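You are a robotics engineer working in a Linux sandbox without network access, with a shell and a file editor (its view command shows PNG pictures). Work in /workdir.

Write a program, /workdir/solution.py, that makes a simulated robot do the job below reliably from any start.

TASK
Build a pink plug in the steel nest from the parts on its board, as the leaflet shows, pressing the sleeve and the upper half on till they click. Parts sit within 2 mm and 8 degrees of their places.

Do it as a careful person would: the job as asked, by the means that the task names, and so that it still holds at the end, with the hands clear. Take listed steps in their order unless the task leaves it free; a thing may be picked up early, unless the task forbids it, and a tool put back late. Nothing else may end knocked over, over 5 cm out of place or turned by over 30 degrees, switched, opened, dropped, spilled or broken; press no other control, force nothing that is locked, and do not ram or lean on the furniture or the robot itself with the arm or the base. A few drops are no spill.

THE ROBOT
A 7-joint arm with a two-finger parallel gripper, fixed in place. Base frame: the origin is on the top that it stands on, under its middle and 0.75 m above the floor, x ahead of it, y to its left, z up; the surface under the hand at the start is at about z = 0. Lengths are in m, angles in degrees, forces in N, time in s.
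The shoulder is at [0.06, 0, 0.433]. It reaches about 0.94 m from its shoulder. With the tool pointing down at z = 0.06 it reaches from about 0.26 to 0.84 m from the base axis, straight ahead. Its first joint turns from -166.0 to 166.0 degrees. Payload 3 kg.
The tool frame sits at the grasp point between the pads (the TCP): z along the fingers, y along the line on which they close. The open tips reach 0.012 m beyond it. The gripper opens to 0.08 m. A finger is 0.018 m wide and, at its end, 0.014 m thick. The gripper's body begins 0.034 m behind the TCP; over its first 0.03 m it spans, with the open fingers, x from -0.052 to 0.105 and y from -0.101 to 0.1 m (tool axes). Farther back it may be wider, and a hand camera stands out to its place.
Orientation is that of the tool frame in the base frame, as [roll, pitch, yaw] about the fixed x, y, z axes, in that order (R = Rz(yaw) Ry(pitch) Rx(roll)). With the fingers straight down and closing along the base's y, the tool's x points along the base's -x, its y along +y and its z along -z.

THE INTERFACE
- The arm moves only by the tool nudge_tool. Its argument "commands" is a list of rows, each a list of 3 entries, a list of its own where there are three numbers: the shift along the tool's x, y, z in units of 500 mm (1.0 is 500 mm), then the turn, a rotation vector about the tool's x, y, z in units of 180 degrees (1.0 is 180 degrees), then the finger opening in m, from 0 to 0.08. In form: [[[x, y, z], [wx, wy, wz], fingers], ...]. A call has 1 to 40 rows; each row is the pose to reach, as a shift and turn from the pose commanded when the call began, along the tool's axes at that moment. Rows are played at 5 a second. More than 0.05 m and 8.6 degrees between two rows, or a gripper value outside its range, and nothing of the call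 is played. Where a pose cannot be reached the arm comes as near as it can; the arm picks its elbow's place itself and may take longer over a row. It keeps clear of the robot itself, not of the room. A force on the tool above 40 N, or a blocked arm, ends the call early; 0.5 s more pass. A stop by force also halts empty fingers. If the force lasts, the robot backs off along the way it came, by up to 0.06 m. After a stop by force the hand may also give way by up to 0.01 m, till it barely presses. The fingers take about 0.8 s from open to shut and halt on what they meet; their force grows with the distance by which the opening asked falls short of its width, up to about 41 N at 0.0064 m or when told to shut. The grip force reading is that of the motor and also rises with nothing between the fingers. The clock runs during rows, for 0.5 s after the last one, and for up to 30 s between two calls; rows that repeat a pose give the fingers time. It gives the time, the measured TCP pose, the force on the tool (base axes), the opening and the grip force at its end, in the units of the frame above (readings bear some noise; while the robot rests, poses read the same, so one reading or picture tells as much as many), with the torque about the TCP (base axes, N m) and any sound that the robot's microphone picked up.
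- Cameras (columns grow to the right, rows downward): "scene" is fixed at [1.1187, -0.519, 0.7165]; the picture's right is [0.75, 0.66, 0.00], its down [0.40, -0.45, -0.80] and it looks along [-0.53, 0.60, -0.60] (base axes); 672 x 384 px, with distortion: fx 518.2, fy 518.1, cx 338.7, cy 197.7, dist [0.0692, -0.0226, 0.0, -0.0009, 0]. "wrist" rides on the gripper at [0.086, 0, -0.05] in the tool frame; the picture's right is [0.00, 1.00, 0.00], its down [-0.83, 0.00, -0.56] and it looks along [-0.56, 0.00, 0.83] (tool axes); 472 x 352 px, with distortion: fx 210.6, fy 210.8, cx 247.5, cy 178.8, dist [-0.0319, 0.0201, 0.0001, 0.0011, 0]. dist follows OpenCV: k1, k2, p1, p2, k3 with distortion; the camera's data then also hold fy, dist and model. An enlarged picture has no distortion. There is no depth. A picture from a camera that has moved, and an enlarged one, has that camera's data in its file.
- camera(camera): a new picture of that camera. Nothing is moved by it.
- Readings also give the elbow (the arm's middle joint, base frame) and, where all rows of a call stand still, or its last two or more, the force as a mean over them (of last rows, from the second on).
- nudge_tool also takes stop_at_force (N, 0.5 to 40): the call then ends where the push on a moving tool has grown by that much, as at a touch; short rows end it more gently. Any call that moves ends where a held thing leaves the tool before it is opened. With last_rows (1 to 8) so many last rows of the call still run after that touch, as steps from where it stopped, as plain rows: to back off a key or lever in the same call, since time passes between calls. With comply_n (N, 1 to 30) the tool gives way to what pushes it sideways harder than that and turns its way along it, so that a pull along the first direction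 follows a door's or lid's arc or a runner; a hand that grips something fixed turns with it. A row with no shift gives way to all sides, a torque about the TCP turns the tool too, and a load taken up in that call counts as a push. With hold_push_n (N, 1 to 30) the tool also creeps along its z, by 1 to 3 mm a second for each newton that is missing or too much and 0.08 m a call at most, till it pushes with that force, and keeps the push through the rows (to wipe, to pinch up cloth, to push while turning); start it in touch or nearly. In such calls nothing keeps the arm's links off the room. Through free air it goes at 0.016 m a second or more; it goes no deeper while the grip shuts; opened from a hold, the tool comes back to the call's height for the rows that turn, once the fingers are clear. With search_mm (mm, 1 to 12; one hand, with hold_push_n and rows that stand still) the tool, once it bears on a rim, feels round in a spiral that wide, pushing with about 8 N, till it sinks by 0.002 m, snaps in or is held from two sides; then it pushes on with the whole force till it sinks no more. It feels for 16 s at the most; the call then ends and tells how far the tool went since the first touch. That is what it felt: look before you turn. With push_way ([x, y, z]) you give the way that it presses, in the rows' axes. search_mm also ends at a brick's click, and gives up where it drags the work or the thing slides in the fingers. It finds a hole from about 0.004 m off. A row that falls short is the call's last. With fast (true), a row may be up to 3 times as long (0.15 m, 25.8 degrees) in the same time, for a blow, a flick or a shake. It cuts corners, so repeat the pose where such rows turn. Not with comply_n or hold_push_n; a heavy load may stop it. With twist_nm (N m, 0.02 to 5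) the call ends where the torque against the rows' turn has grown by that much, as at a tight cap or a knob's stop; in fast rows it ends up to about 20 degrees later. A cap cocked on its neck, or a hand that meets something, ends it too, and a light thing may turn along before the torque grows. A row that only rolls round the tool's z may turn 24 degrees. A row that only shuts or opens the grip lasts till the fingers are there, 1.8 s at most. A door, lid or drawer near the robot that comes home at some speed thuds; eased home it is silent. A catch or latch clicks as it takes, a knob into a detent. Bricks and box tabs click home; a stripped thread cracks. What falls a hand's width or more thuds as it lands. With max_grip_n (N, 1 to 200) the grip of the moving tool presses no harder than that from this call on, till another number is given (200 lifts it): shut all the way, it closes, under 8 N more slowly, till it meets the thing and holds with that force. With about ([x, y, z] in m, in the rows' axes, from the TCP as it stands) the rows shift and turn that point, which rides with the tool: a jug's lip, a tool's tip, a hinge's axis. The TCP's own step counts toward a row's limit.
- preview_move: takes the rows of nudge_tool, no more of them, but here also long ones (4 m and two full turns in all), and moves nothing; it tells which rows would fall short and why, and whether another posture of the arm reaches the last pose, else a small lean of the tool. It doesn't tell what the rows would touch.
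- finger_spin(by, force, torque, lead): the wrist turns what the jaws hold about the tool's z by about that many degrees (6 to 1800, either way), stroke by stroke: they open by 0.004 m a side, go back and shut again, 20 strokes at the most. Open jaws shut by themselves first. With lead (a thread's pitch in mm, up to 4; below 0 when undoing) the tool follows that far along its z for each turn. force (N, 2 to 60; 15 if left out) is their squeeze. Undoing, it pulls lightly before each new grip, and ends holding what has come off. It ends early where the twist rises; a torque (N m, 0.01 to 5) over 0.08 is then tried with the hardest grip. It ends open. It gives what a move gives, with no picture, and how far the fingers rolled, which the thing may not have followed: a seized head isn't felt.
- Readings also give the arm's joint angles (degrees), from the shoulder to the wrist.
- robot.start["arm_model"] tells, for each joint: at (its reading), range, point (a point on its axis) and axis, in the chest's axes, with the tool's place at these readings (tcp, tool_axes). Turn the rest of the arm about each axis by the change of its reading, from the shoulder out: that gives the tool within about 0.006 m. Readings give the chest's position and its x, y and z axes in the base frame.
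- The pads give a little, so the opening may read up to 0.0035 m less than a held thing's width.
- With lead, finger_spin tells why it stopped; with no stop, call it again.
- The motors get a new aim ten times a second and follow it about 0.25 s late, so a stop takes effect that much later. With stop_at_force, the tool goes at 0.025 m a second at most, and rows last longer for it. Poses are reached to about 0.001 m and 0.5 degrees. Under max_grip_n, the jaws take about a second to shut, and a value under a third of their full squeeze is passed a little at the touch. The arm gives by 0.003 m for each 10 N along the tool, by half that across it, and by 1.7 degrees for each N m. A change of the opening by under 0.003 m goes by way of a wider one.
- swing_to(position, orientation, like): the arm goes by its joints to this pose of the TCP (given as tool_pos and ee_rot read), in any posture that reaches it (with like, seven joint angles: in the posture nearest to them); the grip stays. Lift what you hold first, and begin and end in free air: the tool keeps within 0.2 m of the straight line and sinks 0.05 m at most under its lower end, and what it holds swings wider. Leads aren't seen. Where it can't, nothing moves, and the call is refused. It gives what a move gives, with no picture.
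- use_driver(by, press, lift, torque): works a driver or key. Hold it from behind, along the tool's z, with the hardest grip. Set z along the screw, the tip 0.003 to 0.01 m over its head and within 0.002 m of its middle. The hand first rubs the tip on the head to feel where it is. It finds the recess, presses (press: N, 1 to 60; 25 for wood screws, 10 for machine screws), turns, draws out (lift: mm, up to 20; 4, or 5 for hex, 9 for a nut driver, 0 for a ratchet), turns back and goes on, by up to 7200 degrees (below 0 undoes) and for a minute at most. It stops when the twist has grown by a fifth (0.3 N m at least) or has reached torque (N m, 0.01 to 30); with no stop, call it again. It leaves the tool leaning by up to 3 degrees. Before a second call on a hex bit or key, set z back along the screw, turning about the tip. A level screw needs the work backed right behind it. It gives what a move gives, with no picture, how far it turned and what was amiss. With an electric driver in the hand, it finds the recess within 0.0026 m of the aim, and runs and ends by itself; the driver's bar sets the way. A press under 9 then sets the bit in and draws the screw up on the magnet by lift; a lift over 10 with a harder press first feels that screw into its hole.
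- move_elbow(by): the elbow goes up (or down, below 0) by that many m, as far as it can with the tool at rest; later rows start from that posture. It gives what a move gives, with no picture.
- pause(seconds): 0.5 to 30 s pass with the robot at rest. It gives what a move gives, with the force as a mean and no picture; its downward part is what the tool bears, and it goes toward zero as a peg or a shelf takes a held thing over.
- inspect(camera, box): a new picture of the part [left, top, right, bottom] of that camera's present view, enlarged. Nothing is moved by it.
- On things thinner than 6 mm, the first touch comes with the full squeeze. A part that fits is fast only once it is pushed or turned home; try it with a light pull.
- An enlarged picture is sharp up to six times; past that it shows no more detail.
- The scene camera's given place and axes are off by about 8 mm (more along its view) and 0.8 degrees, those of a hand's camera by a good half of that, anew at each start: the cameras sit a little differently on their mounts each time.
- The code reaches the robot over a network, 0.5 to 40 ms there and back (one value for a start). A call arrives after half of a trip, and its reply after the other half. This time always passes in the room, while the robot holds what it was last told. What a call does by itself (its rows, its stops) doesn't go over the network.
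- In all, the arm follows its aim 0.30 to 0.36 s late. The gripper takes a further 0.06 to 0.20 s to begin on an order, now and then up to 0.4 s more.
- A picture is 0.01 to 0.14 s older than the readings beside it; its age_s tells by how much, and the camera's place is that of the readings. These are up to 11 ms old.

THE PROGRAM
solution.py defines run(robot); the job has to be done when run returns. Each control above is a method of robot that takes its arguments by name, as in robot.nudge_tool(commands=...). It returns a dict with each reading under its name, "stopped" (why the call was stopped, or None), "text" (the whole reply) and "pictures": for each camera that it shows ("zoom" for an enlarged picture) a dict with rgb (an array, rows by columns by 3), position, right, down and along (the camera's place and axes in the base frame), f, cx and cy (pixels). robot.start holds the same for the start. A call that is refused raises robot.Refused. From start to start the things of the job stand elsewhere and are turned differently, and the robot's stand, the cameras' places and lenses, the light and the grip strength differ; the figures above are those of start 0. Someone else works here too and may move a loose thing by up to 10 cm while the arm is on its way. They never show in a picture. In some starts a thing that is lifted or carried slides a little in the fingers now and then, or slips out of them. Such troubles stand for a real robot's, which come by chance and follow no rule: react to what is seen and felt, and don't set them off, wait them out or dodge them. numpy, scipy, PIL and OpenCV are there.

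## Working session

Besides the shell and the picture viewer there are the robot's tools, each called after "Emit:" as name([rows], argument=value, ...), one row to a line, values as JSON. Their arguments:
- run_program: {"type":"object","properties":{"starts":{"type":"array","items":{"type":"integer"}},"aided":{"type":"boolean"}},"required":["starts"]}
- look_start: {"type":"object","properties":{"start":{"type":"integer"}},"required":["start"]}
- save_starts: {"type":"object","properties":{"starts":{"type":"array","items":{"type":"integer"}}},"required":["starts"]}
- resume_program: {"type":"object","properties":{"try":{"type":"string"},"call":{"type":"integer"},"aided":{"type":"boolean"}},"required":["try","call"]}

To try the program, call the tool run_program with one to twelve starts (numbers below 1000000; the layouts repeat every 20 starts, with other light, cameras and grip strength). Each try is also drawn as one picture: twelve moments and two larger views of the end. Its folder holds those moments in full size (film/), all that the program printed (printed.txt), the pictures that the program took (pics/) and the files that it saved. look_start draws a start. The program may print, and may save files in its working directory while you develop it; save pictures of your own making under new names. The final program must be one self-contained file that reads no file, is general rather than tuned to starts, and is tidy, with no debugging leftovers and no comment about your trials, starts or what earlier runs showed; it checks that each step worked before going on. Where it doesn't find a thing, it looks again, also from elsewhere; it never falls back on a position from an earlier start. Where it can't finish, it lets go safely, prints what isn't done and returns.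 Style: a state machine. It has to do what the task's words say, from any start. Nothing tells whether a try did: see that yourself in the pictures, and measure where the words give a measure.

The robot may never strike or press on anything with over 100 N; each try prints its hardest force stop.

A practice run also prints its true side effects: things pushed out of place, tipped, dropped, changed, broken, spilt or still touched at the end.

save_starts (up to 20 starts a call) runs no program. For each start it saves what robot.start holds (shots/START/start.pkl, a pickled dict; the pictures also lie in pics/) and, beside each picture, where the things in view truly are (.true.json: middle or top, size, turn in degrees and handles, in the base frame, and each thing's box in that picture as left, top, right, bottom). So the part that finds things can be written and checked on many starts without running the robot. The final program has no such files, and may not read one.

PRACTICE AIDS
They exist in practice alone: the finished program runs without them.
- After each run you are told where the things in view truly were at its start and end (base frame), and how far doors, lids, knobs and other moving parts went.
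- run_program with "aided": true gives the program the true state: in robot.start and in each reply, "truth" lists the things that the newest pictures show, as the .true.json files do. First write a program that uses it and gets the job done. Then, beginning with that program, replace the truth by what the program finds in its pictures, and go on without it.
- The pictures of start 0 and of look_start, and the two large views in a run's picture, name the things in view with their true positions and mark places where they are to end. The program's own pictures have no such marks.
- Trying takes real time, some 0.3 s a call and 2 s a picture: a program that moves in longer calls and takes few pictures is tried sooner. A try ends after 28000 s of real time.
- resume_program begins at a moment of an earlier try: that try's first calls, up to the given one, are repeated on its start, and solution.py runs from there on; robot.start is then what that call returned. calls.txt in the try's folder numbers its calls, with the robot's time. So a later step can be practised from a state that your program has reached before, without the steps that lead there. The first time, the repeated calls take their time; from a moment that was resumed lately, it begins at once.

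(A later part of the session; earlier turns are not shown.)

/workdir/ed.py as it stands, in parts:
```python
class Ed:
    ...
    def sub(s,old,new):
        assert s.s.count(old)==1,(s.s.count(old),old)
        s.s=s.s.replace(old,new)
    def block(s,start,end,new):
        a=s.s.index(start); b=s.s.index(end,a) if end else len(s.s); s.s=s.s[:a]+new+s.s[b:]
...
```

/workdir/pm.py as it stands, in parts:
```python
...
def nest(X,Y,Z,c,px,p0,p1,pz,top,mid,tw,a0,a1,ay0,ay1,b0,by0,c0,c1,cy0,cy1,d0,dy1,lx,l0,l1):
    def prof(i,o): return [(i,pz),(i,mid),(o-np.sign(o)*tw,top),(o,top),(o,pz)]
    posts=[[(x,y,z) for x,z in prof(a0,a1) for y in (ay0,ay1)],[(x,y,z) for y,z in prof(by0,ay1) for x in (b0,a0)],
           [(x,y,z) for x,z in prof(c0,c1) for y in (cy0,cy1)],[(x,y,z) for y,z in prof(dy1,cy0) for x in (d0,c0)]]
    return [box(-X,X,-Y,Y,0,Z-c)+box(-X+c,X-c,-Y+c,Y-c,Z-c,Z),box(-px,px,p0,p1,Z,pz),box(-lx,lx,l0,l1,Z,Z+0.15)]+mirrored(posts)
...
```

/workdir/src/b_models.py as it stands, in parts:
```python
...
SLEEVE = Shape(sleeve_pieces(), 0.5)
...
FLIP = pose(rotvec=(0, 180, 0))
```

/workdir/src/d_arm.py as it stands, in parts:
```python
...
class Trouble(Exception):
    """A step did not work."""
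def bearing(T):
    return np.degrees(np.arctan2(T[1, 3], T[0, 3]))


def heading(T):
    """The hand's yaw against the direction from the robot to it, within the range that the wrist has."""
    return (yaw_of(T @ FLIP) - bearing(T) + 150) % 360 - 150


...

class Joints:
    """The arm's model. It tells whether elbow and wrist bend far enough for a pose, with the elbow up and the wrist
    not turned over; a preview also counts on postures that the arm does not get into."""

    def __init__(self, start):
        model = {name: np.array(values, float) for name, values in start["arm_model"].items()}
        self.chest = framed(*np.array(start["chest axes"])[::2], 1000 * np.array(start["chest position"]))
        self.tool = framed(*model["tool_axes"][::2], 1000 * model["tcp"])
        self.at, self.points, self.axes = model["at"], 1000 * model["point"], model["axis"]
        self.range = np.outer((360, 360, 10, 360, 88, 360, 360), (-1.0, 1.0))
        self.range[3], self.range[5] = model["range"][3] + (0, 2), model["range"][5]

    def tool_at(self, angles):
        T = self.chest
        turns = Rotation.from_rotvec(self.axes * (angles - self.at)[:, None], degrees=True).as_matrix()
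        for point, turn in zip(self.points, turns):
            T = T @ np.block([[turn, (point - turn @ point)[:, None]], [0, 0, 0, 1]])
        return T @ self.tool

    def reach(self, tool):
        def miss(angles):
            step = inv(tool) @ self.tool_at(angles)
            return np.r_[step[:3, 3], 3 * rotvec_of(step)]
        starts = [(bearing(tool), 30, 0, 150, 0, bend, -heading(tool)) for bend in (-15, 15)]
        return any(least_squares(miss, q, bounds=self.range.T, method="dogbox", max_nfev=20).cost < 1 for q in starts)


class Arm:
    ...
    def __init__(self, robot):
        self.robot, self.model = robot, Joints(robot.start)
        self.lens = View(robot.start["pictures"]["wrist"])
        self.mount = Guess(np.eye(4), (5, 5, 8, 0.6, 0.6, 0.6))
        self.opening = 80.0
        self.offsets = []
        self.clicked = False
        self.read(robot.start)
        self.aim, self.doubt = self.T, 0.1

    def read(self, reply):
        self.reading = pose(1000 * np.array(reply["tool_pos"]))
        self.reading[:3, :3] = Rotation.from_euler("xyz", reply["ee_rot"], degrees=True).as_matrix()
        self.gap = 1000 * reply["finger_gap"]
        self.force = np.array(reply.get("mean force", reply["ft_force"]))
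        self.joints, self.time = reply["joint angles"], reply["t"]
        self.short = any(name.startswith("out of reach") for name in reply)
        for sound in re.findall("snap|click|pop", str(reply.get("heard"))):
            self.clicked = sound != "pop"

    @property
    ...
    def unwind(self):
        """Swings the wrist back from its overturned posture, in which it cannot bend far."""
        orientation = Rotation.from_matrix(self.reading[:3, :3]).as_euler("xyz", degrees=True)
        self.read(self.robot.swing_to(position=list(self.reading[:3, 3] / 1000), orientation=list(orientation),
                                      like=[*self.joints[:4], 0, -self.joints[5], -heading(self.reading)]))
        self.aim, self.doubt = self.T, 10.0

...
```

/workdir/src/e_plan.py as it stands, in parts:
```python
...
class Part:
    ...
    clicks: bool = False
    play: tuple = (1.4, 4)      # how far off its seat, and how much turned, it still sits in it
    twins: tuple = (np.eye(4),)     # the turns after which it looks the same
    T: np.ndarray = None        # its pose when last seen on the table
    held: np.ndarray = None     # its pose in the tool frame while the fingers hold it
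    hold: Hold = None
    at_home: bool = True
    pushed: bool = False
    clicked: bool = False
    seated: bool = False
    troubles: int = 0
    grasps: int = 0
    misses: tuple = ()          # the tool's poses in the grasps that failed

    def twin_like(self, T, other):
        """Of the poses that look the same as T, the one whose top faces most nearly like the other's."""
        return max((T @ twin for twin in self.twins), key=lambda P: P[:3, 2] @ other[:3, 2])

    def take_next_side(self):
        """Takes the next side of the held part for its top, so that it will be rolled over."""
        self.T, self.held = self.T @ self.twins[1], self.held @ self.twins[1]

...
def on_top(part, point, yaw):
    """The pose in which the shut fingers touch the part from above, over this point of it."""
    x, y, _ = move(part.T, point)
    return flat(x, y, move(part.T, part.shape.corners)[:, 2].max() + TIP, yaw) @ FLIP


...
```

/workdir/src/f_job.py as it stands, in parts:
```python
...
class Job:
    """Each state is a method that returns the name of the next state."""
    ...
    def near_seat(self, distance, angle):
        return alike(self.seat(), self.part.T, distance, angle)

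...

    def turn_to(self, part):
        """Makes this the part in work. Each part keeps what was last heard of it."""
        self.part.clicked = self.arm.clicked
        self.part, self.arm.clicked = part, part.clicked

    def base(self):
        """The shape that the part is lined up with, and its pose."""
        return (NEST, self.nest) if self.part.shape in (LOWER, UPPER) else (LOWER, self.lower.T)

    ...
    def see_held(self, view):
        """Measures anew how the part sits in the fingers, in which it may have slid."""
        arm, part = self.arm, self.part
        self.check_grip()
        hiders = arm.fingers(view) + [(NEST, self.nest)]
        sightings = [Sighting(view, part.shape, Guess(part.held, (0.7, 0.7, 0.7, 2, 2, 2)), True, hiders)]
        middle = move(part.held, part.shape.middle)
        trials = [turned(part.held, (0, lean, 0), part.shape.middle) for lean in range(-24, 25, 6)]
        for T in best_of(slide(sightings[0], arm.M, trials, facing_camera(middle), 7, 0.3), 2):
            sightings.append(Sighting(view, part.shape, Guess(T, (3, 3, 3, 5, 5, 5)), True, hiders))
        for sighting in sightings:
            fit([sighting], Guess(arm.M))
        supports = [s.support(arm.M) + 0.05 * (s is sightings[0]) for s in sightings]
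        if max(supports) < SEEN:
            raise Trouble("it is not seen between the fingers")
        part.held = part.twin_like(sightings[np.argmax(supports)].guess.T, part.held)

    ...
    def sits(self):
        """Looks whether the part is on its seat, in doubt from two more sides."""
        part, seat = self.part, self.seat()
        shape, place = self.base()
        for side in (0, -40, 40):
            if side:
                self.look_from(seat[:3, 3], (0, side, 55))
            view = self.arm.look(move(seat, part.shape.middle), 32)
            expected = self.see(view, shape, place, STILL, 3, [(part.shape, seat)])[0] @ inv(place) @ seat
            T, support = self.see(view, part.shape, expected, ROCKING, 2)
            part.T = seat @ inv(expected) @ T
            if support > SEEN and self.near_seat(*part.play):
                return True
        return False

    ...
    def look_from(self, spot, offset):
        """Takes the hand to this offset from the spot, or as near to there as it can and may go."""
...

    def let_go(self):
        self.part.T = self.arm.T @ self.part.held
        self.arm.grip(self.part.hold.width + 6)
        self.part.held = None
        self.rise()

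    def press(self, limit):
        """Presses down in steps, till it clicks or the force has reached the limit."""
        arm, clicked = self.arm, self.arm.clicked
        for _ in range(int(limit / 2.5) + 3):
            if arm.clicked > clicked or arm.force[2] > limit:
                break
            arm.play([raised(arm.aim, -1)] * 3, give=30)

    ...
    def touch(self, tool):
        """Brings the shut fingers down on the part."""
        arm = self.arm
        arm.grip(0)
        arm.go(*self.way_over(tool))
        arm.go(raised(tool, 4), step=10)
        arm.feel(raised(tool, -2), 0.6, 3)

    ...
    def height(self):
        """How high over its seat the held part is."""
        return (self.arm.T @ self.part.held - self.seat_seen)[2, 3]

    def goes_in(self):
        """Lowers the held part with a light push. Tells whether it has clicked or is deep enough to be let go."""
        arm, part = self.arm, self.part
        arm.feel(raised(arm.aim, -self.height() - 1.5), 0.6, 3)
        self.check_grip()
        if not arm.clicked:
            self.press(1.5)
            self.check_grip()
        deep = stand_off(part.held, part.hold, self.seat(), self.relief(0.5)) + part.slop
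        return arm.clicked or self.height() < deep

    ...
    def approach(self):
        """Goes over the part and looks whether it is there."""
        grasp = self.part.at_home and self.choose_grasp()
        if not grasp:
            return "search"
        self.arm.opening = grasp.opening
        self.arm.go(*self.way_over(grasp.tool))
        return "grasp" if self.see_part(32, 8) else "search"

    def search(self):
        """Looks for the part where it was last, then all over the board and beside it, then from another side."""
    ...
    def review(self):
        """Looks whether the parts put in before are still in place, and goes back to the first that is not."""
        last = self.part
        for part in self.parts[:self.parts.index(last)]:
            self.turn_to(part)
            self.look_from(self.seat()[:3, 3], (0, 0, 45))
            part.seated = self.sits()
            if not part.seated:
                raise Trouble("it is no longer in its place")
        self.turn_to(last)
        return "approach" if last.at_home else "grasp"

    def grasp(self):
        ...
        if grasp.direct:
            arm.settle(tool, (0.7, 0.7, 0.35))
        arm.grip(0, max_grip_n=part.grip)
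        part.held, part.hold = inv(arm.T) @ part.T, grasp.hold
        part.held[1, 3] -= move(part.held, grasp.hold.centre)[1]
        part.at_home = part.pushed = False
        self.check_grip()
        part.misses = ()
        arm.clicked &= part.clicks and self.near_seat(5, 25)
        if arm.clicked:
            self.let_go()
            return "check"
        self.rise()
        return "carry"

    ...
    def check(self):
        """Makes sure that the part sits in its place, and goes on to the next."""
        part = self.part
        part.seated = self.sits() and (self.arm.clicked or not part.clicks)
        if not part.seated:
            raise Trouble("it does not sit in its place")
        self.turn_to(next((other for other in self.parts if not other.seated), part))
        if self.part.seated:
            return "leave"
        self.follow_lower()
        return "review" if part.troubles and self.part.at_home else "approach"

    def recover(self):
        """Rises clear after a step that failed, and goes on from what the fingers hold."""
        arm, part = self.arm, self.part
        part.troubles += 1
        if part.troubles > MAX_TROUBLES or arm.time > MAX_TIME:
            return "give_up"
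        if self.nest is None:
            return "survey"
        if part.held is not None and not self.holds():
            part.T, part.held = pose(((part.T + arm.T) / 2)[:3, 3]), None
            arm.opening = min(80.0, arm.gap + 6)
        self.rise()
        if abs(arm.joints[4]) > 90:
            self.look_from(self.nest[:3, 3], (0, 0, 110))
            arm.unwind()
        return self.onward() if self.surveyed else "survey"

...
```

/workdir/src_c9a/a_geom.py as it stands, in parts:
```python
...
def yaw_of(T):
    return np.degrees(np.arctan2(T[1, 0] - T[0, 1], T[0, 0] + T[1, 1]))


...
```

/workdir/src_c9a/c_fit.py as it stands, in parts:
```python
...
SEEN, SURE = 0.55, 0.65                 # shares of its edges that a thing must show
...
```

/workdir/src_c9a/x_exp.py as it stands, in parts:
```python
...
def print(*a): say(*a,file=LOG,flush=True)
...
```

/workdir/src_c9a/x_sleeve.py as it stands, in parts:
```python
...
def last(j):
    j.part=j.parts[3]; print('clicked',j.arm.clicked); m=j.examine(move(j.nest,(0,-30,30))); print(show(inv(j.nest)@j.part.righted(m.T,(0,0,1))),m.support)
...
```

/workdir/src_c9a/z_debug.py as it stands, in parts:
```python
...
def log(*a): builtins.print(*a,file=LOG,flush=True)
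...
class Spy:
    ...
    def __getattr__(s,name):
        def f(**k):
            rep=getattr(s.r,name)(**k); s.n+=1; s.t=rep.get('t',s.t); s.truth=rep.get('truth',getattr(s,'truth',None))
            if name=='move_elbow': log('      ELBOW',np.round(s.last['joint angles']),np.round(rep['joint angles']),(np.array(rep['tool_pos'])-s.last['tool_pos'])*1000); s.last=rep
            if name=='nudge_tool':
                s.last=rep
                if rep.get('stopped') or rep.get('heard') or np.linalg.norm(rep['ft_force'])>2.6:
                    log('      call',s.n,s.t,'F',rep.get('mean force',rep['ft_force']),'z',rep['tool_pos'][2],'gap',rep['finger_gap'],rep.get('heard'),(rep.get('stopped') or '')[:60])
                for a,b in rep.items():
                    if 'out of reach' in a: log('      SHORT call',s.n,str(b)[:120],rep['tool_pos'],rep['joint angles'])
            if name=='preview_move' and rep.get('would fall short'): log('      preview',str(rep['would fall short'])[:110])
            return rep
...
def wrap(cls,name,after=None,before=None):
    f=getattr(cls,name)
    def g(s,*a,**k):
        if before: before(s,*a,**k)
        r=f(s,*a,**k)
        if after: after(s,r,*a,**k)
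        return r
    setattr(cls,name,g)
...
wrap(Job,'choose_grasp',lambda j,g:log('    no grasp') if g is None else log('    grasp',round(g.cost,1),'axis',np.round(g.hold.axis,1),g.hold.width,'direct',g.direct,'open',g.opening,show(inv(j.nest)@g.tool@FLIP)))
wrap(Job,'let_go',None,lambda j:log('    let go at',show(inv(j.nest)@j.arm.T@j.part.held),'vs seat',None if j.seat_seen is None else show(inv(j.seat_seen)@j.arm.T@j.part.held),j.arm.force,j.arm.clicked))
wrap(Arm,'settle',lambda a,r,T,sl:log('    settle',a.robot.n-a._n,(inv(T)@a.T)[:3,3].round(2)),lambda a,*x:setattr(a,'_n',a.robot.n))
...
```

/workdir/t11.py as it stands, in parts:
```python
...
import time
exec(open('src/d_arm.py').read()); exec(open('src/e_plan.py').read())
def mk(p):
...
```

```bash
cd /workdir && python3 - <<'E'
import re,glob,collections
for d in sorted(glob.glob('runs/04[4-8]_start*')+glob.glob('runs/052*')):
    try: L=open(d+'/log.txt').read()
    except: continue
    out=[]
    for m in re.finditer(r'^(\w+) \[(.*?)\] call (\d+) t \S+ cpu \d+ \[(.*)\]',L,re.M):
        q=[int(x) for x in m[4].split()]
        if abs(q[4])>50 and m[1] in('approach','carry','grasp','align'): out.append(f'{m[1][:3]}/{m[2][:2]}:{q[4]},{q[5]}')
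    print(d[5:],' '.join(out[:9]))
E
grep -v "preview" runs/052_start0/log.txt | awk '/^carry \[sleeve/{p=1} p{print; n++} n>16{exit}' | cut -c1-150;  grep -v "preview\|see \|held\|settle" runs/052_start0/log.txt | awk '/^approach \[upper/{p=1} p{print; n++} n>36{exit}' | cut -c1-150
```

```text
044_start52 gra/lo:-74,-20 app/se:66,17 gra/se:56,31 ali/se:52,11 app/sl:58,13 app/sl:56,11 gra/sl:65,14 car/sl:57,14 ali/sl:63,13
044_start63 
044_start71 gra/lo:-76,-19 ali/fi:51,-11
044_start91 gra/lo:-76,-20
045_start53 
045_start54 app/lo:-51,7 gra/lo:-61,-24
045_start55 app/lo:-52,10 gra/lo:-64,-25
045_start56 gra/fi:108,-33 app/fi:113,-29
045_start57 app/se:59,33
045_start58 
046_start55 app/lo:-52,10 gra/lo:-63,-26
046_start56 
046_start57 
046_start59 
046_start60 gra/lo:-54,-21 app/up:88,42 app/up:88,43 app/up:88,29 app/up:88,40 app/up:88,30 app/up:88,41 app/up:89,30
046_start61 
047_start55 car/lo:80,24 car/lo:62,48
048_start202 ali/sl:-67,-3
048_start203 app/lo:-64,6 gra/lo:-129,6 car/lo:-107,-25 app/lo:-114,-33 car/lo:-76,13 ali/lo:-55,-1
048_start205 
048_start211 app/lo:88,45 gra/lo:90,54 app/up:88,44 app/up:88,44 app/up:-65,2 gra/up:103,34 car/up:75,32 ali/up:63,44
048_start212 gra/lo:-107,-4 car/lo:-59,8 app/se:54,44 app/se:61,48 app/se:62,10 car/se:67,12
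048_start213 car/sl:-56,11
052_start0 
052_start11 app/lo:89,8 app/lo:78,11 gra/up:-53,-15
052_start12 gra/lo:-102,3 car/lo:-103,3 ali/lo:-61,12 app/fi:-54,9
052_start3 
carry [sleeve] call 218 t 275.9 cpu 17 [ 21  37  -8 133  26  11  -6]
    held 59 [ 0.25 -0.05  0.28 -0.74  0.24  1.01] 0.97 bite -1.44 gap 22.4 vs seat 
    see 60 low [-0.09 -1.73 21.84 -0.14  0.27 -0.4 ] 0.77
align [sleeve] call 222 t 278.2 cpu 17 [ 11  32   0 148  28   1 -15]
    held 61 [ 0.01 -0.   -0.05 -0.06  0.02 -0.36] 0.97 bite -1.5 gap 22.4 vs seat [-0.38  0.18  7.32 -0.07 -0.01 -0.58]
    see 62 low [-0.01 -1.8  21.83 -0.14  0.27 -0.49] 0.71
    settle 2 [ 0.38 -0.12  0.07]
    held 63 [ 0.06 -0.   -0.04  0.03 -0.01  0.  ] 0.97 bite -1.53 gap 22.4 vs seat [-0.24 -0.17  7.09 -0.04 -0.02  0.02]
    see 64 low [ 0.34 -2.02 21.86 -0.14  0.27 -0.55] 0.77
    settle 2 [ 0.23 -0.14 -0.27]
    held 65 [ 0.06  0.01 -0.03 -0.03 -0.07 -0.08] 0.96 bite -1.57 gap 22.4 vs seat [-0.11 -0.14  7.24 -0.07 -0.09 -0.01]
    see 66 low [ 0.4  -1.96 21.87 -0.14  0.27 -0.51] 0.72
TRUTH [0.46, 0.039, 0.046] 0.0 1
insert [sleeve] call 230 t 285.8 cpu 18 [ 10  33   1 147  28   0 -16]
      call 231 289.4 F [-1.1, 0.1, 0.6] z 0.0527 gap 0.0224 snap stopped in row 15: the force on the tool changed by as much 
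    goes_in True h 0.11 pred 0.0 0.0 [-0.23 -0.2   0.11 -0.07 -0.1  -0.06] [-1.1  0.1  0.6] True
    let go at [ -0.05 -30.94  29.97  -0.21   0.16  -0.57] vs seat [-0.23 -0.2   0.11 -0.07 -0.1  -0.06] [-1.1  0.1  0.6] True
approach [upper half] call 253 t 306.6 cpu 20 [ 10  33   1 148  26  -1 -16]
    grasp 0.5 axis [1. 0. 0.] 27.3 direct True open 37.3 [-115.     42.4    23.76   -0.     -0.     90.  ]
grasp [upper half] call 256 t 311.8 cpu 20 [ 24  31  -5 163 -12 -14 -59]
    grasp 0.5 axis [1. 0. 0.] 27.3 direct True open 37.3 [-115.01   41.9    24.24    0.07   -0.1    90.08]
carry [upper half] call 266 t 325.6 cpu 20 [ 24  30  -5 164 -12 -14 -59]
align [upper half] call 270 t 328.2 cpu 21 [  6  32   1 147 -18   0 -65]
insert [upper half] call 280 t 338.8 cpu 22 [  5  33   0 147 -19  -1 -65]
      call 281 341.4 F [-0.2, -0.4, 1.0] z 0.0581 gap 0.0274 None stopped in row 9: the force on the tool changed by as much a
    goes_in False h 4.79 pred 0.0 0.0 [ 0.16 -0.08 -4.79  0.09 -0.11  0.21] [-0.78  0.07  2.29] False
      call 287 350.9 F [-0.5, 0.0, 1.2] z 0.0581 gap 0.0274 None stopped in row 10: the force on the tool changed by as much 
    goes_in False h 4.69 pred 0.0 0.0 [ 0.86 -0.09 -4.69  0.09 -0.11  0.21] [-0.38  0.13  2.84] False
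      call 291 358.2 F [0.4, -0.5, 1.6] z 0.0561 gap 0.0274 None stopped in row 14: the force on the tool changed by as much 
    goes_in False h 2.78 pred 0.0 0.0 [-0.54  0.04 -2.79 -0.01 -0.01  0.21] [ 0.4 -0.5  1.6] False
      call 298 368.7 F [0.6, 0.7, -0.4] z 0.0578 gap 0.0274 None stopped in row 7: the force on the tool changed by as much a
    goes_in False h 3.68 pred 0.0 0.0 [ 0.16 -0.27 -3.68 -0.01 -0.01  0.21] [-0.17  0.06  1.65] False
      call 304 377.5 F [0.5, -0.1, 0.9] z 0.058 gap 0.0274 None stopped in row 7: the force on the tool changed by as much a
      call 305 378.8 F [-0.38, -0.32, 3.29] z 0.0579 gap 0.0274 None 
    goes_in False h 4.59 pred 0.0 0.0 [-1.33  0.03 -4.6   0.09 -0.01  0.21] [-0.38 -0.32  3.29] False
      call 309 385.5 F [-1.1, 0.1, 2.1] z 0.0561 gap 0.0274 None stopped in row 10: the force on the tool changed by as much 
    goes_in False h 2.78 pred 0.0 0.0 [-0.44  0.04 -2.79 -0.01 -0.01  0.21] [-1.1  0.1  2.1] False
      call 313 392.2 F [-1.0, -0.3, 1.9] z 0.0561 gap 0.0274 None stopped in row 10: the force on the tool changed by as much 
    goes_in False h 2.78 pred 0.0 0.0 [-0.63  0.94 -2.79 -0.01 -0.01  0.21] [-1.  -0.3  1.9] False
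      call 316 397.9 F [0.5, -1.2, -0.2] z 0.0542 gap 0.0274 snap stopped in row 13: the force on the tool changed by as much 
    goes_in True h 0.88 pred 0.0 0.0 [ 0.25  0.44 -0.88 -0.01 -0.01  0.11] [ 0.5 -1.2 -0.2] True
    let go at [   0.17   -1.74   38.97   -1.07 -179.85    0.27] vs seat [ 0.25  0.44 -0.88 -0.01 -0.01  0.11] [ 0.5 -1.2 -0.2] True
      call 317 400.3 F [0.1, 0.07, -0.04] z 0.0541 gap 0.0327 pop, pop 
push_home [upper half] call 319 t 403.0 cpu 22 [  5  33   1 147 -20   0 -64]
      call 323 410.9 F [0.5, 0.0, 0.6] z 0.0601 gap 0.0 snap stopped in row 11: the force on the tool changed by as much 
    touch [ 0.15 -1.72 51.28 -0.12  0.03 89.23] at [ 0.22 -1.55 51.23 -0.36  0.11 89.23] [0.5 0.  0.6]
      call 324 412.2 F [-0.28, 0.1, 0.83] z 0.0593 gap 0.0 snap 
      call 325 413.5 F [-0.42, -0.18, 2.76] z 0.0593 gap 0.0 None 
      call 326 414.8 F [-1.17, -0.38, 5.47] z 0.0592 gap 0.0 None 
      call 327 416.0 F [-2.05, -0.42, 8.64] z 0.0591 gap 0.0 None 
      call 328 417.3 F [-3.03, -0.38, 11.22] z 0.0591 gap 0.0 None 
check [upper half] call 331 t 421.6 cpu 22 [  6  33   0 147 -20   0 -64]
leave [upper half] call 332 t 421.6 cpu 22 [  6  33   0 147 -20   0 -64]
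```

```bash
cd /workdir && python3 - <<'E'
import re,glob,collections
tries=collections.defaultdict(list)
for d in sorted(glob.glob('runs/03[3-9]_start*')+glob.glob('runs/04*')+glob.glob('runs/052*')):
    try: L=open(d+'/log.txt').read()
    except: continue
    seq=[]; part=None; n=0
    for l in L.split('\n'):
        m=re.match(r'(\w+) \[(.*?)\] call',l)
        if m:
            if n: tries[part].append(n); n=0
            part=m[2]; st=m[1]
        if 'goes_in' in l: n+=1
        m=re.search(r'gap \S+ ((?:snap|pop|click)(?:, \w+)*)',l)
        if m: seq.append(f'{part[:2]}/{st[:4]}:{m[1]}')
    s=' '.join(seq)
    if 'pop' in s or len(seq)!=2: print(d[5:],s)
for k,v in tries.items(): print(k,sorted(collections.Counter(v).items()))
E
```

```text
033_start112 
033_start51 sl/inse:snap
033_start68 sl/inse:snap
034_start87 
035_start87 Traceback (most recent call last):
  File "<stdin>", line 14, in <module>
TypeError: 'NoneType' object is not subscriptable
```

```bash
cd /workdir && cat > t38.py <<'E'
import re,glob,collections,sys
tries=collections.defaultdict(list)
for d in sorted(sum((glob.glob(f'runs/{p}*') for p in sys.argv[1:]),[])):
    try: L=open(d+'/log.txt').read()
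    except: continue
    seq=[]; part='none'; st=''; n=0
    for l in L.split('\n'):
        m=re.match(r'(\w+) \[(.*?)\] call',l)
        if m:
            if n: tries[part].append(n); n=0
            part=m[2]; st=m[1]
        if 'goes_in' in l: n+=1
        m=re.search(r'gap \S+ ((?:snap|pop|click)(?:, \w+)*)',l)
        if m: seq.append(f'{part[:2]}/{st[:4]}:{m[1]}')
    s=' '.join(seq)
    if 'pop' in s or len(seq)!=2: print(d[5:],s)
for k,v in tries.items(): print(k,sorted(collections.Counter(v).items()))
E
python3 t38.py 037 038 039 04 052
```

```text
037_start132 no/:snap
038_start2 
038_start3 
038_start51 
039_start62 
039_start70 
039_start71 sl/inse:snap up/inse:pop
040_start71 
041_start41 
041_start48 sl/alig:snap
045_start55 
045_start56 
045_start57 
046_start55 
046_start60 sl/inse:snap
048_start205 
052_start0 sl/inse:snap up/inse:snap up/inse:pop, pop up/push:snap up/push:snap
lower half [(1, 34)]
first pin [(1, 31), (4, 1)]
second pin [(1, 31)]
sleeve [(1, 29), (7, 9)]
upper half [(1, 23), (2, 1), (3, 2), (5, 1), (8, 1)]
```

```bash
cd /workdir && grep -v "preview" runs/052_start0/log.txt | awk '/^grasp \[sleeve/{p=1} p{print; n++} n>16{exit}' | cut -c1-150; grep -v "preview" runs/051_start0/log.txt | sed -n 36,46p | cut -c1-150
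```

```text
grasp [sleeve] call 137 t 163.1 cpu 11 [ 24  41  -9 126  24  16  -6]
    grasp 0.3 axis [0. 1. 0.] 23.0 direct True open 33.0 [115.14  34.4   28.8    0.01   0.     0.07]
    see 48 slv [115.17  34.56  14.88   0.03   0.     0.13] 0.97
    settle 1 [-0.    0.2  -0.19]
    let go at [85.23  4.71  4.7   0.03  0.    0.13] vs seat [ 91.2  -15.56 -19.03   0.04  -0.    -0.03] [-0.09  0.15  0.85] False
    see 49 slv [85.01  5.1   4.79  0.47  0.26  0.08] 0.98
      call 156 193.7 F [-2.36, 0.88, 6.51] z 0.0333 gap 0.0337 None 
      call 157 194.6 F [-0.5, -0.3, 0.4] z 0.0332 gap 0.0334 None stopped in row 3: the force on the tool changed by as much a
      call 161 203.4 F [-0.4, -0.4, 2.1] z 0.0313 gap 0.0 None stopped in row 6: the force on the tool changed by as much a
    see 50 slv [85.08  5.11  4.99  0.55  0.29 -2.23] 0.91
      call 167 212.7 F [-1.59, -0.23, 4.03] z 0.0325 gap 0.0332 None 
      call 168 213.7 F [-1.7, -0.2, 1.0] z 0.0324 gap 0.0332 None stopped in row 3: the force on the tool changed by as much a
      call 172 222.4 F [0.6, 0.0, 1.3] z 0.0313 gap 0.0 None stopped in row 6: the force on the tool changed by as much a
      ELBOW [  6.  43.  10. 140.  26. -27. -12.] [  6.  43.  10. 140.  26. -27. -12.] [0. 0. 0.]
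!! ROLLED 2
!! sleeve, carry: injected
recover [sleeve] call 176 t 227.8 cpu 11 [  6  43  10 140  26 -27 -12]
    settle 1 [-0.05  0.29  0.18]
      ELBOW [ 27.  40. -12. 126.  27.  17.  -8.] [ 27.  40. -12. 126.  27.  17.  -8.] [ 0.   0.  -0.1]
      call 61 79.0 F [0.5, 0.2, 1.0] z 0.0336 gap 0.0223 None stopped in row 6: the force on the tool changed by as much a
    let go at [84.93 -0.28 10.97 -0.27  0.1   0.04] vs seat [ 84.85   1.54 -11.22  -0.32   0.11   0.05] [0.5 0.2 1. ] False
      ELBOW [ 22.  38. -10. 132.  28.  12. -13.] [ 22.  38. -10. 132.  28.  12. -13.] [ 0.   0.  -0.1]
    see 13 slv [79.88 -0.71 10.05  0.66  0.55 -0.04] 0.72
      ELBOW [  1.  43.  13. 141.  26. -28. -16.] [  1.  43.  13. 141.  26. -28. -16.] [0.1 0.  0. ]
!! TRUTH [0.543, 0.07, 0.014] -178.0 96
    see 14 slv [75.74 -0.93  9.11  0.63  0.73  4.42] 0.6
!! TRUTH [0.541, 0.07, 0.014] -175.0 175
search [sleeve] call 90 t 128.1 cpu 6 [ -3  44  16 142  25 -29 -22]
```

```bash
cd /workdir && cat > e1.py <<'E'
from ed import Ed
with Ed('src/d_arm.py') as e:
    e.sub('''class Joints:''','''def plain_posture(tool, bend=0):
    """Roughly the joint angles for a pose, with the elbow up and the forearm untwisted."""
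    return [bearing(tool), 30, 0, 150, 0, bend, -heading(tool)]


class Joints:''')
    e.sub('''        starts = [(bearing(tool), 30, 0, 150, 0, bend, -heading(tool)) for bend in (-15, 15)]
''','''        starts = [plain_posture(tool, bend) for bend in (-15, 15)]
''')
    e.sub('''        self.clicked = False
''','''        self.clicks = 0
''')
    e.sub('''        for sound in re.findall("snap|click|pop", str(reply.get("heard"))):
            self.clicked = sound != "pop"
''','''        for sound in re.findall("snap|click|pop", str(reply.get("heard"))):
            self.clicks = max(0, self.clicks - 1) if sound == "pop" else self.clicks + 1
''')
    e.sub('''        """Swings the wrist back from its overturned posture, in which it cannot bend far."""''','''        """Swings the arm back into its plain posture. With the forearm twisted, the wrist cannot bend far."""''')
    e.sub('''like=[*self.joints[:4], 0, -self.joints[5], -heading(self.reading)]))''','''like=plain_posture(self.reading)))''')
with Ed('src/e_plan.py') as e:
    e.sub('''    clicked: bool = False
''','')
with Ed('src/f_job.py') as e:
    e.block('    def turn_to(self, part):','    def base(self):','''    def clicked(self):
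        """Tells whether the part has clicked home: so many clicks were heard, less those that popped open again."""
        due = sum(part.clicks for part in self.parts[:self.parts.index(self.part) + 1])
        return self.part.clicks and self.arm.clicks >= due

''')
    e.sub('''        """Looks whether the part is on its seat, in doubt from two more sides."""''','''        """Looks whether the part is on its seat, in doubt from two more sides. If it has to, it must have clicked."""''')
    e.sub('''            if support > SEEN and self.near_seat(*part.play):
                return True
''','''            if support > SEEN and self.near_seat(*part.play):
                return self.clicked() == part.clicks
''')
    e.sub('''        arm, clicked = self.arm, self.arm.clicked
''','''        arm, clicked = self.arm, self.clicked()
''')
    e.sub('if arm.clicked > clicked or','if self.clicked() > clicked or')
    e.sub('''        if not arm.clicked:
            self.press(1.5)''','''        if not self.clicked():
            self.press(1.5)''')
    e.sub('return arm.clicked or self.height() < deep','return self.clicked() or self.height() < deep')
    e.sub('''            self.turn_to(part)
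''','''            self.part = part
''')
    e.sub('''        self.turn_to(last)
''','''        self.part = last
''')
    e.sub('''        arm.clicked &= part.clicks and self.near_seat(5, 25)
        if arm.clicked:
            self.let_go()
            return "check"
''','''        if self.clicked():
            if self.near_seat(5, 25):
                self.let_go()
                return "check"
            arm.clicks -= 1
''')
    e.sub('''        arm, part = self.arm, self.part
        self.touch(on_top(part, part.shape.middle, yaw_of(arm.aim @ FLIP)))
        self.press(min(10, part.force) if arm.clicked else part.force)''','''        arm, part = self.arm, self.part
        self.touch(on_top(part, part.shape.middle, yaw_of(arm.aim @ FLIP)))
        self.press(min(10, part.force) if self.clicked() else part.force)''')
    e.sub('part.seated = self.sits() and (self.arm.clicked or not part.clicks)','part.seated = self.sits()')
    e.sub('self.turn_to(next((other for other in self.parts if not other.seated), part))','self.part = next((other for other in self.parts if not other.seated), part)')
    e.sub('''    def let_go(self):''','''    def straighten(self):
        """Untwists a badly twisted arm, well above the work."""
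        if abs(self.arm.joints[4]) > 60:
            self.look_from(self.nest[:3, 3], (0, 0, 110))
            self.arm.unwind()

    def let_go(self):''')
    e.sub('''        if abs(arm.joints[4]) > 90:
            self.look_from(self.nest[:3, 3], (0, 0, 110))
            arm.unwind()
''','''        self.straighten()
''')
    e.sub('''        """Goes over the part and looks whether it is there."""
''','''        """Goes over the part and looks whether it is there."""
        self.straighten()
''')
with Ed('src/z_debug.py') as e:
    e.s=e.s.replace('j.arm.clicked','j.arm.clicks')
    e.sub("            if name=='nudge_tool':","            if name=='swing_to': log('      SWING',np.round(s.last['joint angles']),np.round(rep['joint angles']),(np.array(rep['tool_pos'])-s.last['tool_pos'])*1000); s.last=rep\n            if name=='nudge_tool':")
E
python3 e1.py && cat > src/x_roll.py <<'E'
_carry=Job.carry; DONE=[]
def carry(j):
    if j.part.shape is SLEEVE and not DONE:
        DONE.append(1); k=1+2*(int(j.robot.start['pictures']['scene']['rgb'].sum())%2)
        for _ in range(k): j.part.take_next_side()
        print('ROLLED',k); raise Trouble('injected')
    return _carry(j)
Job.carry=carry
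def truth(j,*a):
    if j.part.shape is SLEEVE:
      for t in j.robot.truth or []:
        if t['name']=='cord sleeve': log('TRUTH',t['centre'],t['yaw'],t['tilt'])
wrap(Job,'grasp',None,truth); wrap(Job,'insert',None,truth)
E
grep -n "clicked\|turn_to" src/[a-f]_*.py; ./build.sh a_geom b_models c_fit d_arm e_plan f_job z_debug x_roll
```

```text
src/f_job.py:44:    def clicked(self):
src/f_job.py:45:        """Tells whether the part has clicked home: so many clicks were heard, less those that popped open again."""
src/f_job.py:141:        """Looks whether the part is on its seat, in doubt from two more sides. If it has to, it must have clicked."""
src/f_job.py:152:                return self.clicked() == part.clicks
src/f_job.py:265:        arm, clicked = self.arm, self.clicked()
src/f_job.py:267:            if self.clicked() > clicked or arm.force[2] > limit:
src/f_job.py:312:        """Lowers the held part with a light push. Tells whether it has clicked or is deep enough to be let go."""
src/f_job.py:316:        if not self.clicked():
src/f_job.py:320:        return self.clicked() or self.height() < deep
src/f_job.py:453:        if self.clicked():
src/f_job.py:550:        self.press(min(10, part.force) if self.clicked() else part.force)
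```

Emit:
run_program(starts=[11,12,0], aided=true)

```text
start 11: the program ran to its end; ended at 1472 s after 1107 calls; force stops 0; side effects: none; picture: runs/053_start11/film.png
truly, at the start (base frame, m): lower plug half middle [0.169, -0.178, 0.023], turned -45.0 degrees; terminal pin middle [0.312, -0.333, 0.024], turned -45.0 degrees; terminal pin middle [0.342, -0.362, 0.024], turned -45.0 degrees; cord sleeve middle [0.374, -0.297, 0.024], turned -45.0 degrees; upper plug half middle [0.215, -0.132, 0.023], turned -45.0 degrees; socket box middle [0.631, -0.135, 0.019], turned -17.0 degrees; plug pin middle [0.509, -0.034, 0.002], turned -167.0 degrees; plug pin middle [0.505, -0.016, 0.002], turned 36.0 degrees; steel plug nest middle [0.269, -0.24, 0.027], turned -45.0 degrees; plug work board middle [0.269, -0.24, 0.011], turned -45.0 degrees; plug cover middle [0.596, -0.032, 0.004], turned 105.0 degrees; pink plug body middle [0.597, 0.0, 0.004], turned -67.0 degrees; yellow screwdriver middle [0.459, 0.042, 0.008], turned -41.0 degrees; plug leaflet middle [0.592, -0.486, 0.133], turned -49.0 degrees; handled pink plug middle [0.706, 0.049, 0.022], turned -48.0 degrees; narrow carton flap middle [0.552, 0.212, 0.115], turned to 103.0 degrees (shut 0.0, open 120.0)
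truly, at the end (base frame, m): lower plug half middle [0.265, -0.241, 0.035], turned -45.0 degrees; terminal pin middle [0.286, -0.23, 0.038], turned -45.0 degrees; terminal pin middle [0.277, -0.221, 0.038], turned -45.0 degrees; cord sleeve middle [0.245, -0.262, 0.039], turned -44.0 degrees; upper plug half middle [0.265, -0.241, 0.043], turned -46.0 degrees; steel plug nest middle [0.267, -0.241, 0.027], turned -45.0 degrees; plug work board middle [0.267, -0.24, 0.011], turned -45.0 degrees; yellow screwdriver middle [0.459, 0.042, 0.008], turned -41.0 degrees; plug leaflet middle [0.592, -0.486, 0.133], turned -49.0 degrees
truly, parts that move: narrow carton flap turns from 0 (shut) to 120 (open) degrees: 103 at the start, 103 to 103 on the way, 103 at the end; carton lock tab turns from 0 (shut) to 120 (open) degrees: 165 at the start, 165 to 165 on the way, 165 at the end; red wire root turns from -90 (shut) to 90 (open) degrees: -0 at the start, -0 to -0 on the way, -0 at the end; white wire root turns from -90 (shut) to 90 (open) degrees: -0 at the start, -0 to -0 on the way, -0 at the end; red wire turns from -90 (shut) to 90 (open) degrees: -0 at the start, -0 to -0 on the way, -0 at the end; terminal screw turns from 720 (shut) to 0 (open) degrees: 720 at the start, 720 to 720 on the way, 720 at the end; white wire turns from -90 (shut) to 90 (open) degrees: -0 at the start, -0 to -0 on the way, -0 at the end; terminal screw turns from 720 (shut) to 0 (open) degrees: 720 at the start, 720 to 720 on the way, 720 at the end
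ROLLED 3
sleeve, carry: injected
sleeve, insert: it does not click this way up
sleeve, set_down: it has slipped out of the fingers
sleeve, carry: it is not seen between the fingers
sleeve, insert: it does not click this way up
sleeve, insert: it does not click this way up
sleeve, insert: it does not click this way up
sleeve, insert: it does not click this way up
sleeve, set_down: it has slipped out of the fingers

start 12: the program ran to its end; ended at 970 s after 714 calls; force stops 0; side effects: none; picture: runs/053_start12/film.png
truly, at the start (base frame, m): lower plug half middle [0.213, 0.275, 0.023], turned 45.0 degrees; terminal pin middle [0.368, 0.418, 0.024], turned 45.0 degrees; terminal pin middle [0.398, 0.448, 0.024], turned 45.0 degrees; cord sleeve middle [0.333, 0.481, 0.024], turned 45.0 degrees; upper plug half middle [0.167, 0.321, 0.023], turned 45.0 degrees; steel plug nest middle [0.276, 0.375, 0.027], turned 45.0 degrees; plug work board middle [0.276, 0.375, 0.011], turned 45.0 degrees; plug pin middle [0.07, 0.615, 0.002], turned -77.0 degrees; plug pin middle [0.051, 0.611, 0.002], turned 126.0 degrees; socket box middle [0.171, 0.737, 0.019], turned 73.0 degrees; plug cover middle [0.067, 0.702, 0.004], turned -165.0 degrees; pink plug body middle [0.036, 0.703, 0.004], turned 23.0 degrees; plug leaflet middle [0.568, 0.651, 0.133], turned 52.0 degrees
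truly, at the end (base frame, m): lower plug half middle [0.277, 0.375, 0.035], turned 45.0 degrees; terminal pin middle [0.265, 0.396, 0.038], turned 48.0 degrees; terminal pin middle [0.256, 0.386, 0.038], turned 48.0 degrees; cord sleeve middle [0.298, 0.355, 0.039], turned 46.0 degrees; upper plug half middle [0.277, 0.375, 0.043], turned 45.0 degrees; steel plug nest middle [0.276, 0.376, 0.027], turned 45.0 degrees; plug work board middle [0.276, 0.375, 0.011], turned 45.0 degrees; plug pin middle [0.07, 0.615, 0.002], turned -77.0 degrees; plug pin middle [0.051, 0.611, 0.002], turned 126.0 degrees; yellow screwdriver middle [-0.007, 0.565, 0.008], turned 49.0 degrees; socket box middle [0.171, 0.737, 0.019], turned 73.0 degrees; plug leaflet middle [0.568, 0.651, 0.133], turned 52.0 degrees; plug cover middle [0.067, 0.702, 0.004], turned -165.0 degrees; pink plug body middle [0.036, 0.703, 0.004], turned 23.0 degrees
truly, parts that move: carton lock tab turns from 0 (shut) to 120 (open) degrees: 165 at the start, 165 to 165 on the way, 165 at the end; wide carton flap turns from 0 (shut) to 120 (open) degrees: 214 at the start, 214 to 214 on the way, 214 at the end
ROLLED 1
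sleeve, carry: injected
sleeve, insert: it does not click this way up
sleeve, insert: it does not click this way up
sleeve, insert: it does not click this way up

start 0: the program ran to its end; ended at 1059 s after 761 calls; force stops 0; side effects: none; picture: runs/053_start0/film.png
truly, at the start (base frame, m): lower plug half middle [0.345, 0.044, 0.023], turned 0.0 degrees; terminal pin middle [0.556, 0.036, 0.024], turned 0.0 degrees; terminal pin middle [0.598, 0.036, 0.024], turned 0.0 degrees; cord sleeve middle [0.575, 0.105, 0.024], turned 0.0 degrees; upper plug half middle [0.345, 0.109, 0.023], turned 0.0 degrees; steel plug nest middle [0.46, 0.07, 0.027], turned 0.0 degrees; plug work board middle [0.46, 0.07, 0.011], turned 0.0 degrees
truly, at the end (base frame, m): lower plug half middle [0.461, 0.068, 0.035], turned 0.0 degrees; terminal pin middle [0.467, 0.091, 0.038], turned 1.0 degrees; terminal pin middle [0.455, 0.09, 0.038], turned 0.0 degrees; cord sleeve middle [0.461, 0.039, 0.039], turned 2.0 degrees; upper plug half middle [0.461, 0.068, 0.043], turned 0.0 degrees; steel plug nest middle [0.46, 0.07, 0.027], turned 0.0 degrees; plug work board middle [0.46, 0.07, 0.011], turned 0.0 degrees; plug pin middle [0.484, 0.386, 0.002], turned -122.0 degrees; plug pin middle [0.468, 0.396, 0.002], turned 81.0 degrees; yellow screwdriver middle [0.395, 0.404, 0.008], turned 4.0 degrees; socket box middle [0.642, 0.4, 0.019], turned 28.0 degrees; plug leaflet middle [0.856, 0.171, 0.133], turned -1.0 degrees; plug cover middle [0.544, 0.449, 0.004], turned 150.0 degrees; pink plug body middle [0.522, 0.472, 0.004], turned -22.0 degrees
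truly, parts that move: carton lock tab turns from 0 (shut) to 120 (open) degrees: 165 at the start, 165 to 165 on the way, 165 at the end; narrow carton flap turns from 0 (shut) to 120 (open) degrees: 103 at the start, 103 to 103 on the way, 103 at the end; red wire root turns from -90 (shut) to 90 (open) degrees: -0 at the start, -0 to -0 on the way, -0 at the end; wide carton flap turns from 0 (shut) to 120 (open) degrees: 214 at the start, 214 to 214 on the way, 214 at the end
ROLLED 1
sleeve, carry: injected
sleeve, insert: it does not click this way up
sleeve, insert: it does not click this way up
sleeve, insert: it does not click this way up
```

```bash
cd /workdir; python3 t38.py 053; grep "TRUTH\|^!!\|SWING\|    grasp \|let go" runs/053_start11/log.txt | awk '/ROLLED/{p=1} p' | cut -c1-125 | head -75; grep "SWING" runs/053_*/log.txt | cut -c1-170
```

```text
lower half [(1, 3)]
first pin [(1, 3)]
second pin [(1, 3)]
sleeve [(1, 2), (3, 1), (7, 8), (8, 1), (9, 1), (11, 1)]
upper half [(1, 3)]
!! ROLLED 3
!! sleeve, carry: injected
    let go at [ -0.13 -60.02   5.41  69.41 -69.36  69.74] vs seat [  5.7  -81.07 -18.58  69.35 -69.42  69.67] [0.4 0.4 0.9] 0
TRUTH [0.227, -0.282, 0.014] 45.0 0
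    grasp 26.7 axis [0. 1. 0.] 23.0 direct False open 33.0 [ -0.52 -65.96  13.15  38.75  39.15 -83.34]
    let go at [ -0.19 -60.46   6.54  -7.77  -7.71 -89.95] vs seat [  6.14 -81.47 -17.46  -7.75  -7.71 -89.99] [-0.3 -0.4  0. 
TRUTH [0.226, -0.284, 0.014] -135.0 87
    grasp 0.9 axis [0. 1. 0.] 23.0 direct True open 33.0 [  0.32 -61.51  18.61  -1.97   1.76  89.67]
TRUTH [0.248, -0.262, 0.046] 161.0 93
!! sleeve, insert: it does not click this way up
!! sleeve, set_down: it has slipped out of the fingers
TRUTH [0.211, -0.323, 0.005] 151.0 54
    grasp 27.2 axis [ 0.9  0.  -0.5] 9.8 direct False open 19.8 [ 18.65 -97.24   6.6    0.1    7.65 100.54]
!! sleeve, carry: it is not seen between the fingers
    let go at [-10.52  60.69  13.44   0.13   0.11   0.06] vs seat [-11.21  89.76 -16.06   0.3   -0.03  -0.13] [ 0.05 -0.22 -0
TRUTH [0.302, -0.189, 0.014] 136.0 95
    grasp 23.2 axis [1. 0. 0.] 9.8 direct False open 19.8 [-11.59  63.73  15.04   3.89   3.15  91.5 ]
    let go at [80.59 -9.65  4.5   0.12 -0.25 -0.21] vs seat [ 79.72  19.73 -24.99   0.29  -0.39  -0.32] [0.75 0.33 1.92] 0
TRUTH [0.319, -0.304, 0.014] 134.0 94
    grasp 0.5 axis [0. 1. 0.] 23.0 direct True open 33.0 [82.24 -9.58 18.99  0.15  4.94 -0.65]
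TRUTH [0.247, -0.262, 0.046] -61.0 87
!! sleeve, insert: it does not click this way up
    let go at [  0.18  60.31   4.87  69.18  69.39 -69.26] vs seat [  1.    90.88 -24.85  69.7   69.09 -69.36] [0.07 0.06 0.07
TRUTH [0.311, -0.198, 0.014] 45.0 94
    grasp 41.8 axis [0. 1. 0.] 23.0 direct False open 33.0 [ 0.29 54.32 14.97  7.14 -8.43 89.17]
    let go at [ -0.12  60.06  16.71  15.69  15.38 -89.39] vs seat [  0.76  90.8  -13.    16.03  15.24 -89.82] [-0.09 -0.03 -0
TRUTH [0.317, -0.192, 0.014] -129.0 83
    grasp 1.0 axis [0. 1. 0.] 23.0 direct True open 33.0 [ 0.68 67.19 18.46  5.57 -5.41 96.31]
TRUTH [0.246, -0.262, 0.046] 94.0 91
!! sleeve, insert: it does not click this way up
    let go at [  0.08  59.63   4.31  69.29  69.02 -69.55] vs seat [  0.67  90.39 -25.17  69.5   69.02 -69.36] [-0.17 -0.26 -0
TRUTH [0.31, -0.199, 0.014] 66.0 90
    grasp 40.6 axis [0. 1. 0.] 23.0 direct False open 28.0 [ 1.66 53.81 14.8   7.97 -7.69 91.49]
    let go at [  0.61 -59.74  10.68 -15.49  15.89  89.19] vs seat [ -0.51 -29.03 -19.17 -15.41  15.67  88.76] [-0.34 -0.19 -0
TRUTH [0.224, -0.283, 0.014] -134.0 178
    grasp 0.8 axis [0. 1. 0.] 23.0 direct True open 33.0 [  0.61 -60.88  18.66  -0.06   0.07  91.06]
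TRUTH [0.245, -0.261, 0.046] 134.0 179
!! sleeve, insert: it does not click this way up
    let go at [ -0.91 -60.56   4.89 -68.96  69.42  69.5 ] vs seat [ -0.59 -30.26 -25.1  -69.03  69.19  69.4 ] [1.6 0.  0.2] 0
TRUTH [0.224, -0.282, 0.014] -136.0 180
    grasp 38.7 axis [0. 1. 0.] 23.0 direct False open 33.0 [ -0.52 -55.15  14.66  -7.98  -7.86 -90.47]
    let go at [  0.21 -60.2   10.99 -15.68  15.74  88.63] vs seat [  0.52 -29.73 -19.   -15.82  15.5   88.72] [0.14 0.15 0.15
TRUTH [0.224, -0.283, 0.014] -135.0 92
    grasp 0.8 axis [0. 1. 0.] 23.0 direct True open 33.0 [  0.14 -61.09  18.87  -0.02   0.11  90.47]
TRUTH [0.245, -0.26, 0.046] -75.0 89
!! sleeve, insert: it does not click this way up
    let go at [  0.02 -60.12   4.74 -69.79  69.53  69.31] vs seat [  1.33 -30.09 -25.22 -70.22  69.03  69.54] [-0.6  0.3  1.6
TRUTH [0.225, -0.282, 0.014] -144.0 90
    grasp 38.3 axis [0. 1. 0.] 23.0 direct False open 33.0 [  0.69 -53.5   14.33  -7.99  -7.85 -90.17]
!! sleeve, set_down: it has slipped out of the fingers
TRUTH [0.311, -0.197, 0.014] -135.0 4
    grasp 0.8 axis [0. 1. 0.] 23.0 direct True open 33.0 [ 0.57 63.23 18.66 -4.06  2.55 90.54]
TRUTH [0.245, -0.262, 0.046] -44.0 4
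    let go at [ -0.37 -30.7   29.58   0.15   0.21  -0.36] vs seat [-0.29 -0.32 -0.29  0.3   0.02 -0.41] [-0.28  0.46  3.07] 1
    grasp 6.2 axis [0. 1. 0.] 42.7 direct True open 52.7 [-112.68   38.4    27.01   15.79   -0.    179.31]
    grasp 6.2 axis [0. 1. 0.] 42.7 direct True open 52.7 [-112.72   39.09   26.82  -15.76   -0.04 -179.01]
    let go at [  -0.33   -1.76   40.31   -0.31 -179.34    0.62] vs seat [-0.18 -0.42 -2.69  0.37  0.46  0.1 ] [-0.31  0.74  3
runs/053_start11/log.txt:      SWING [-20.  19. -13. 160.  70.   5. -58.] [-52.  16.  -1. 166. -12.  -3.   4.] [-0.1 -0.1  0. ]
runs/053_start12/log.txt:      SWING [ 65.  23.  -3. 147.   7.  10.  10.] [ 62.  23.  -2. 147.   4.  10.  13.] [ 0.2 -0.1  0. ]
```

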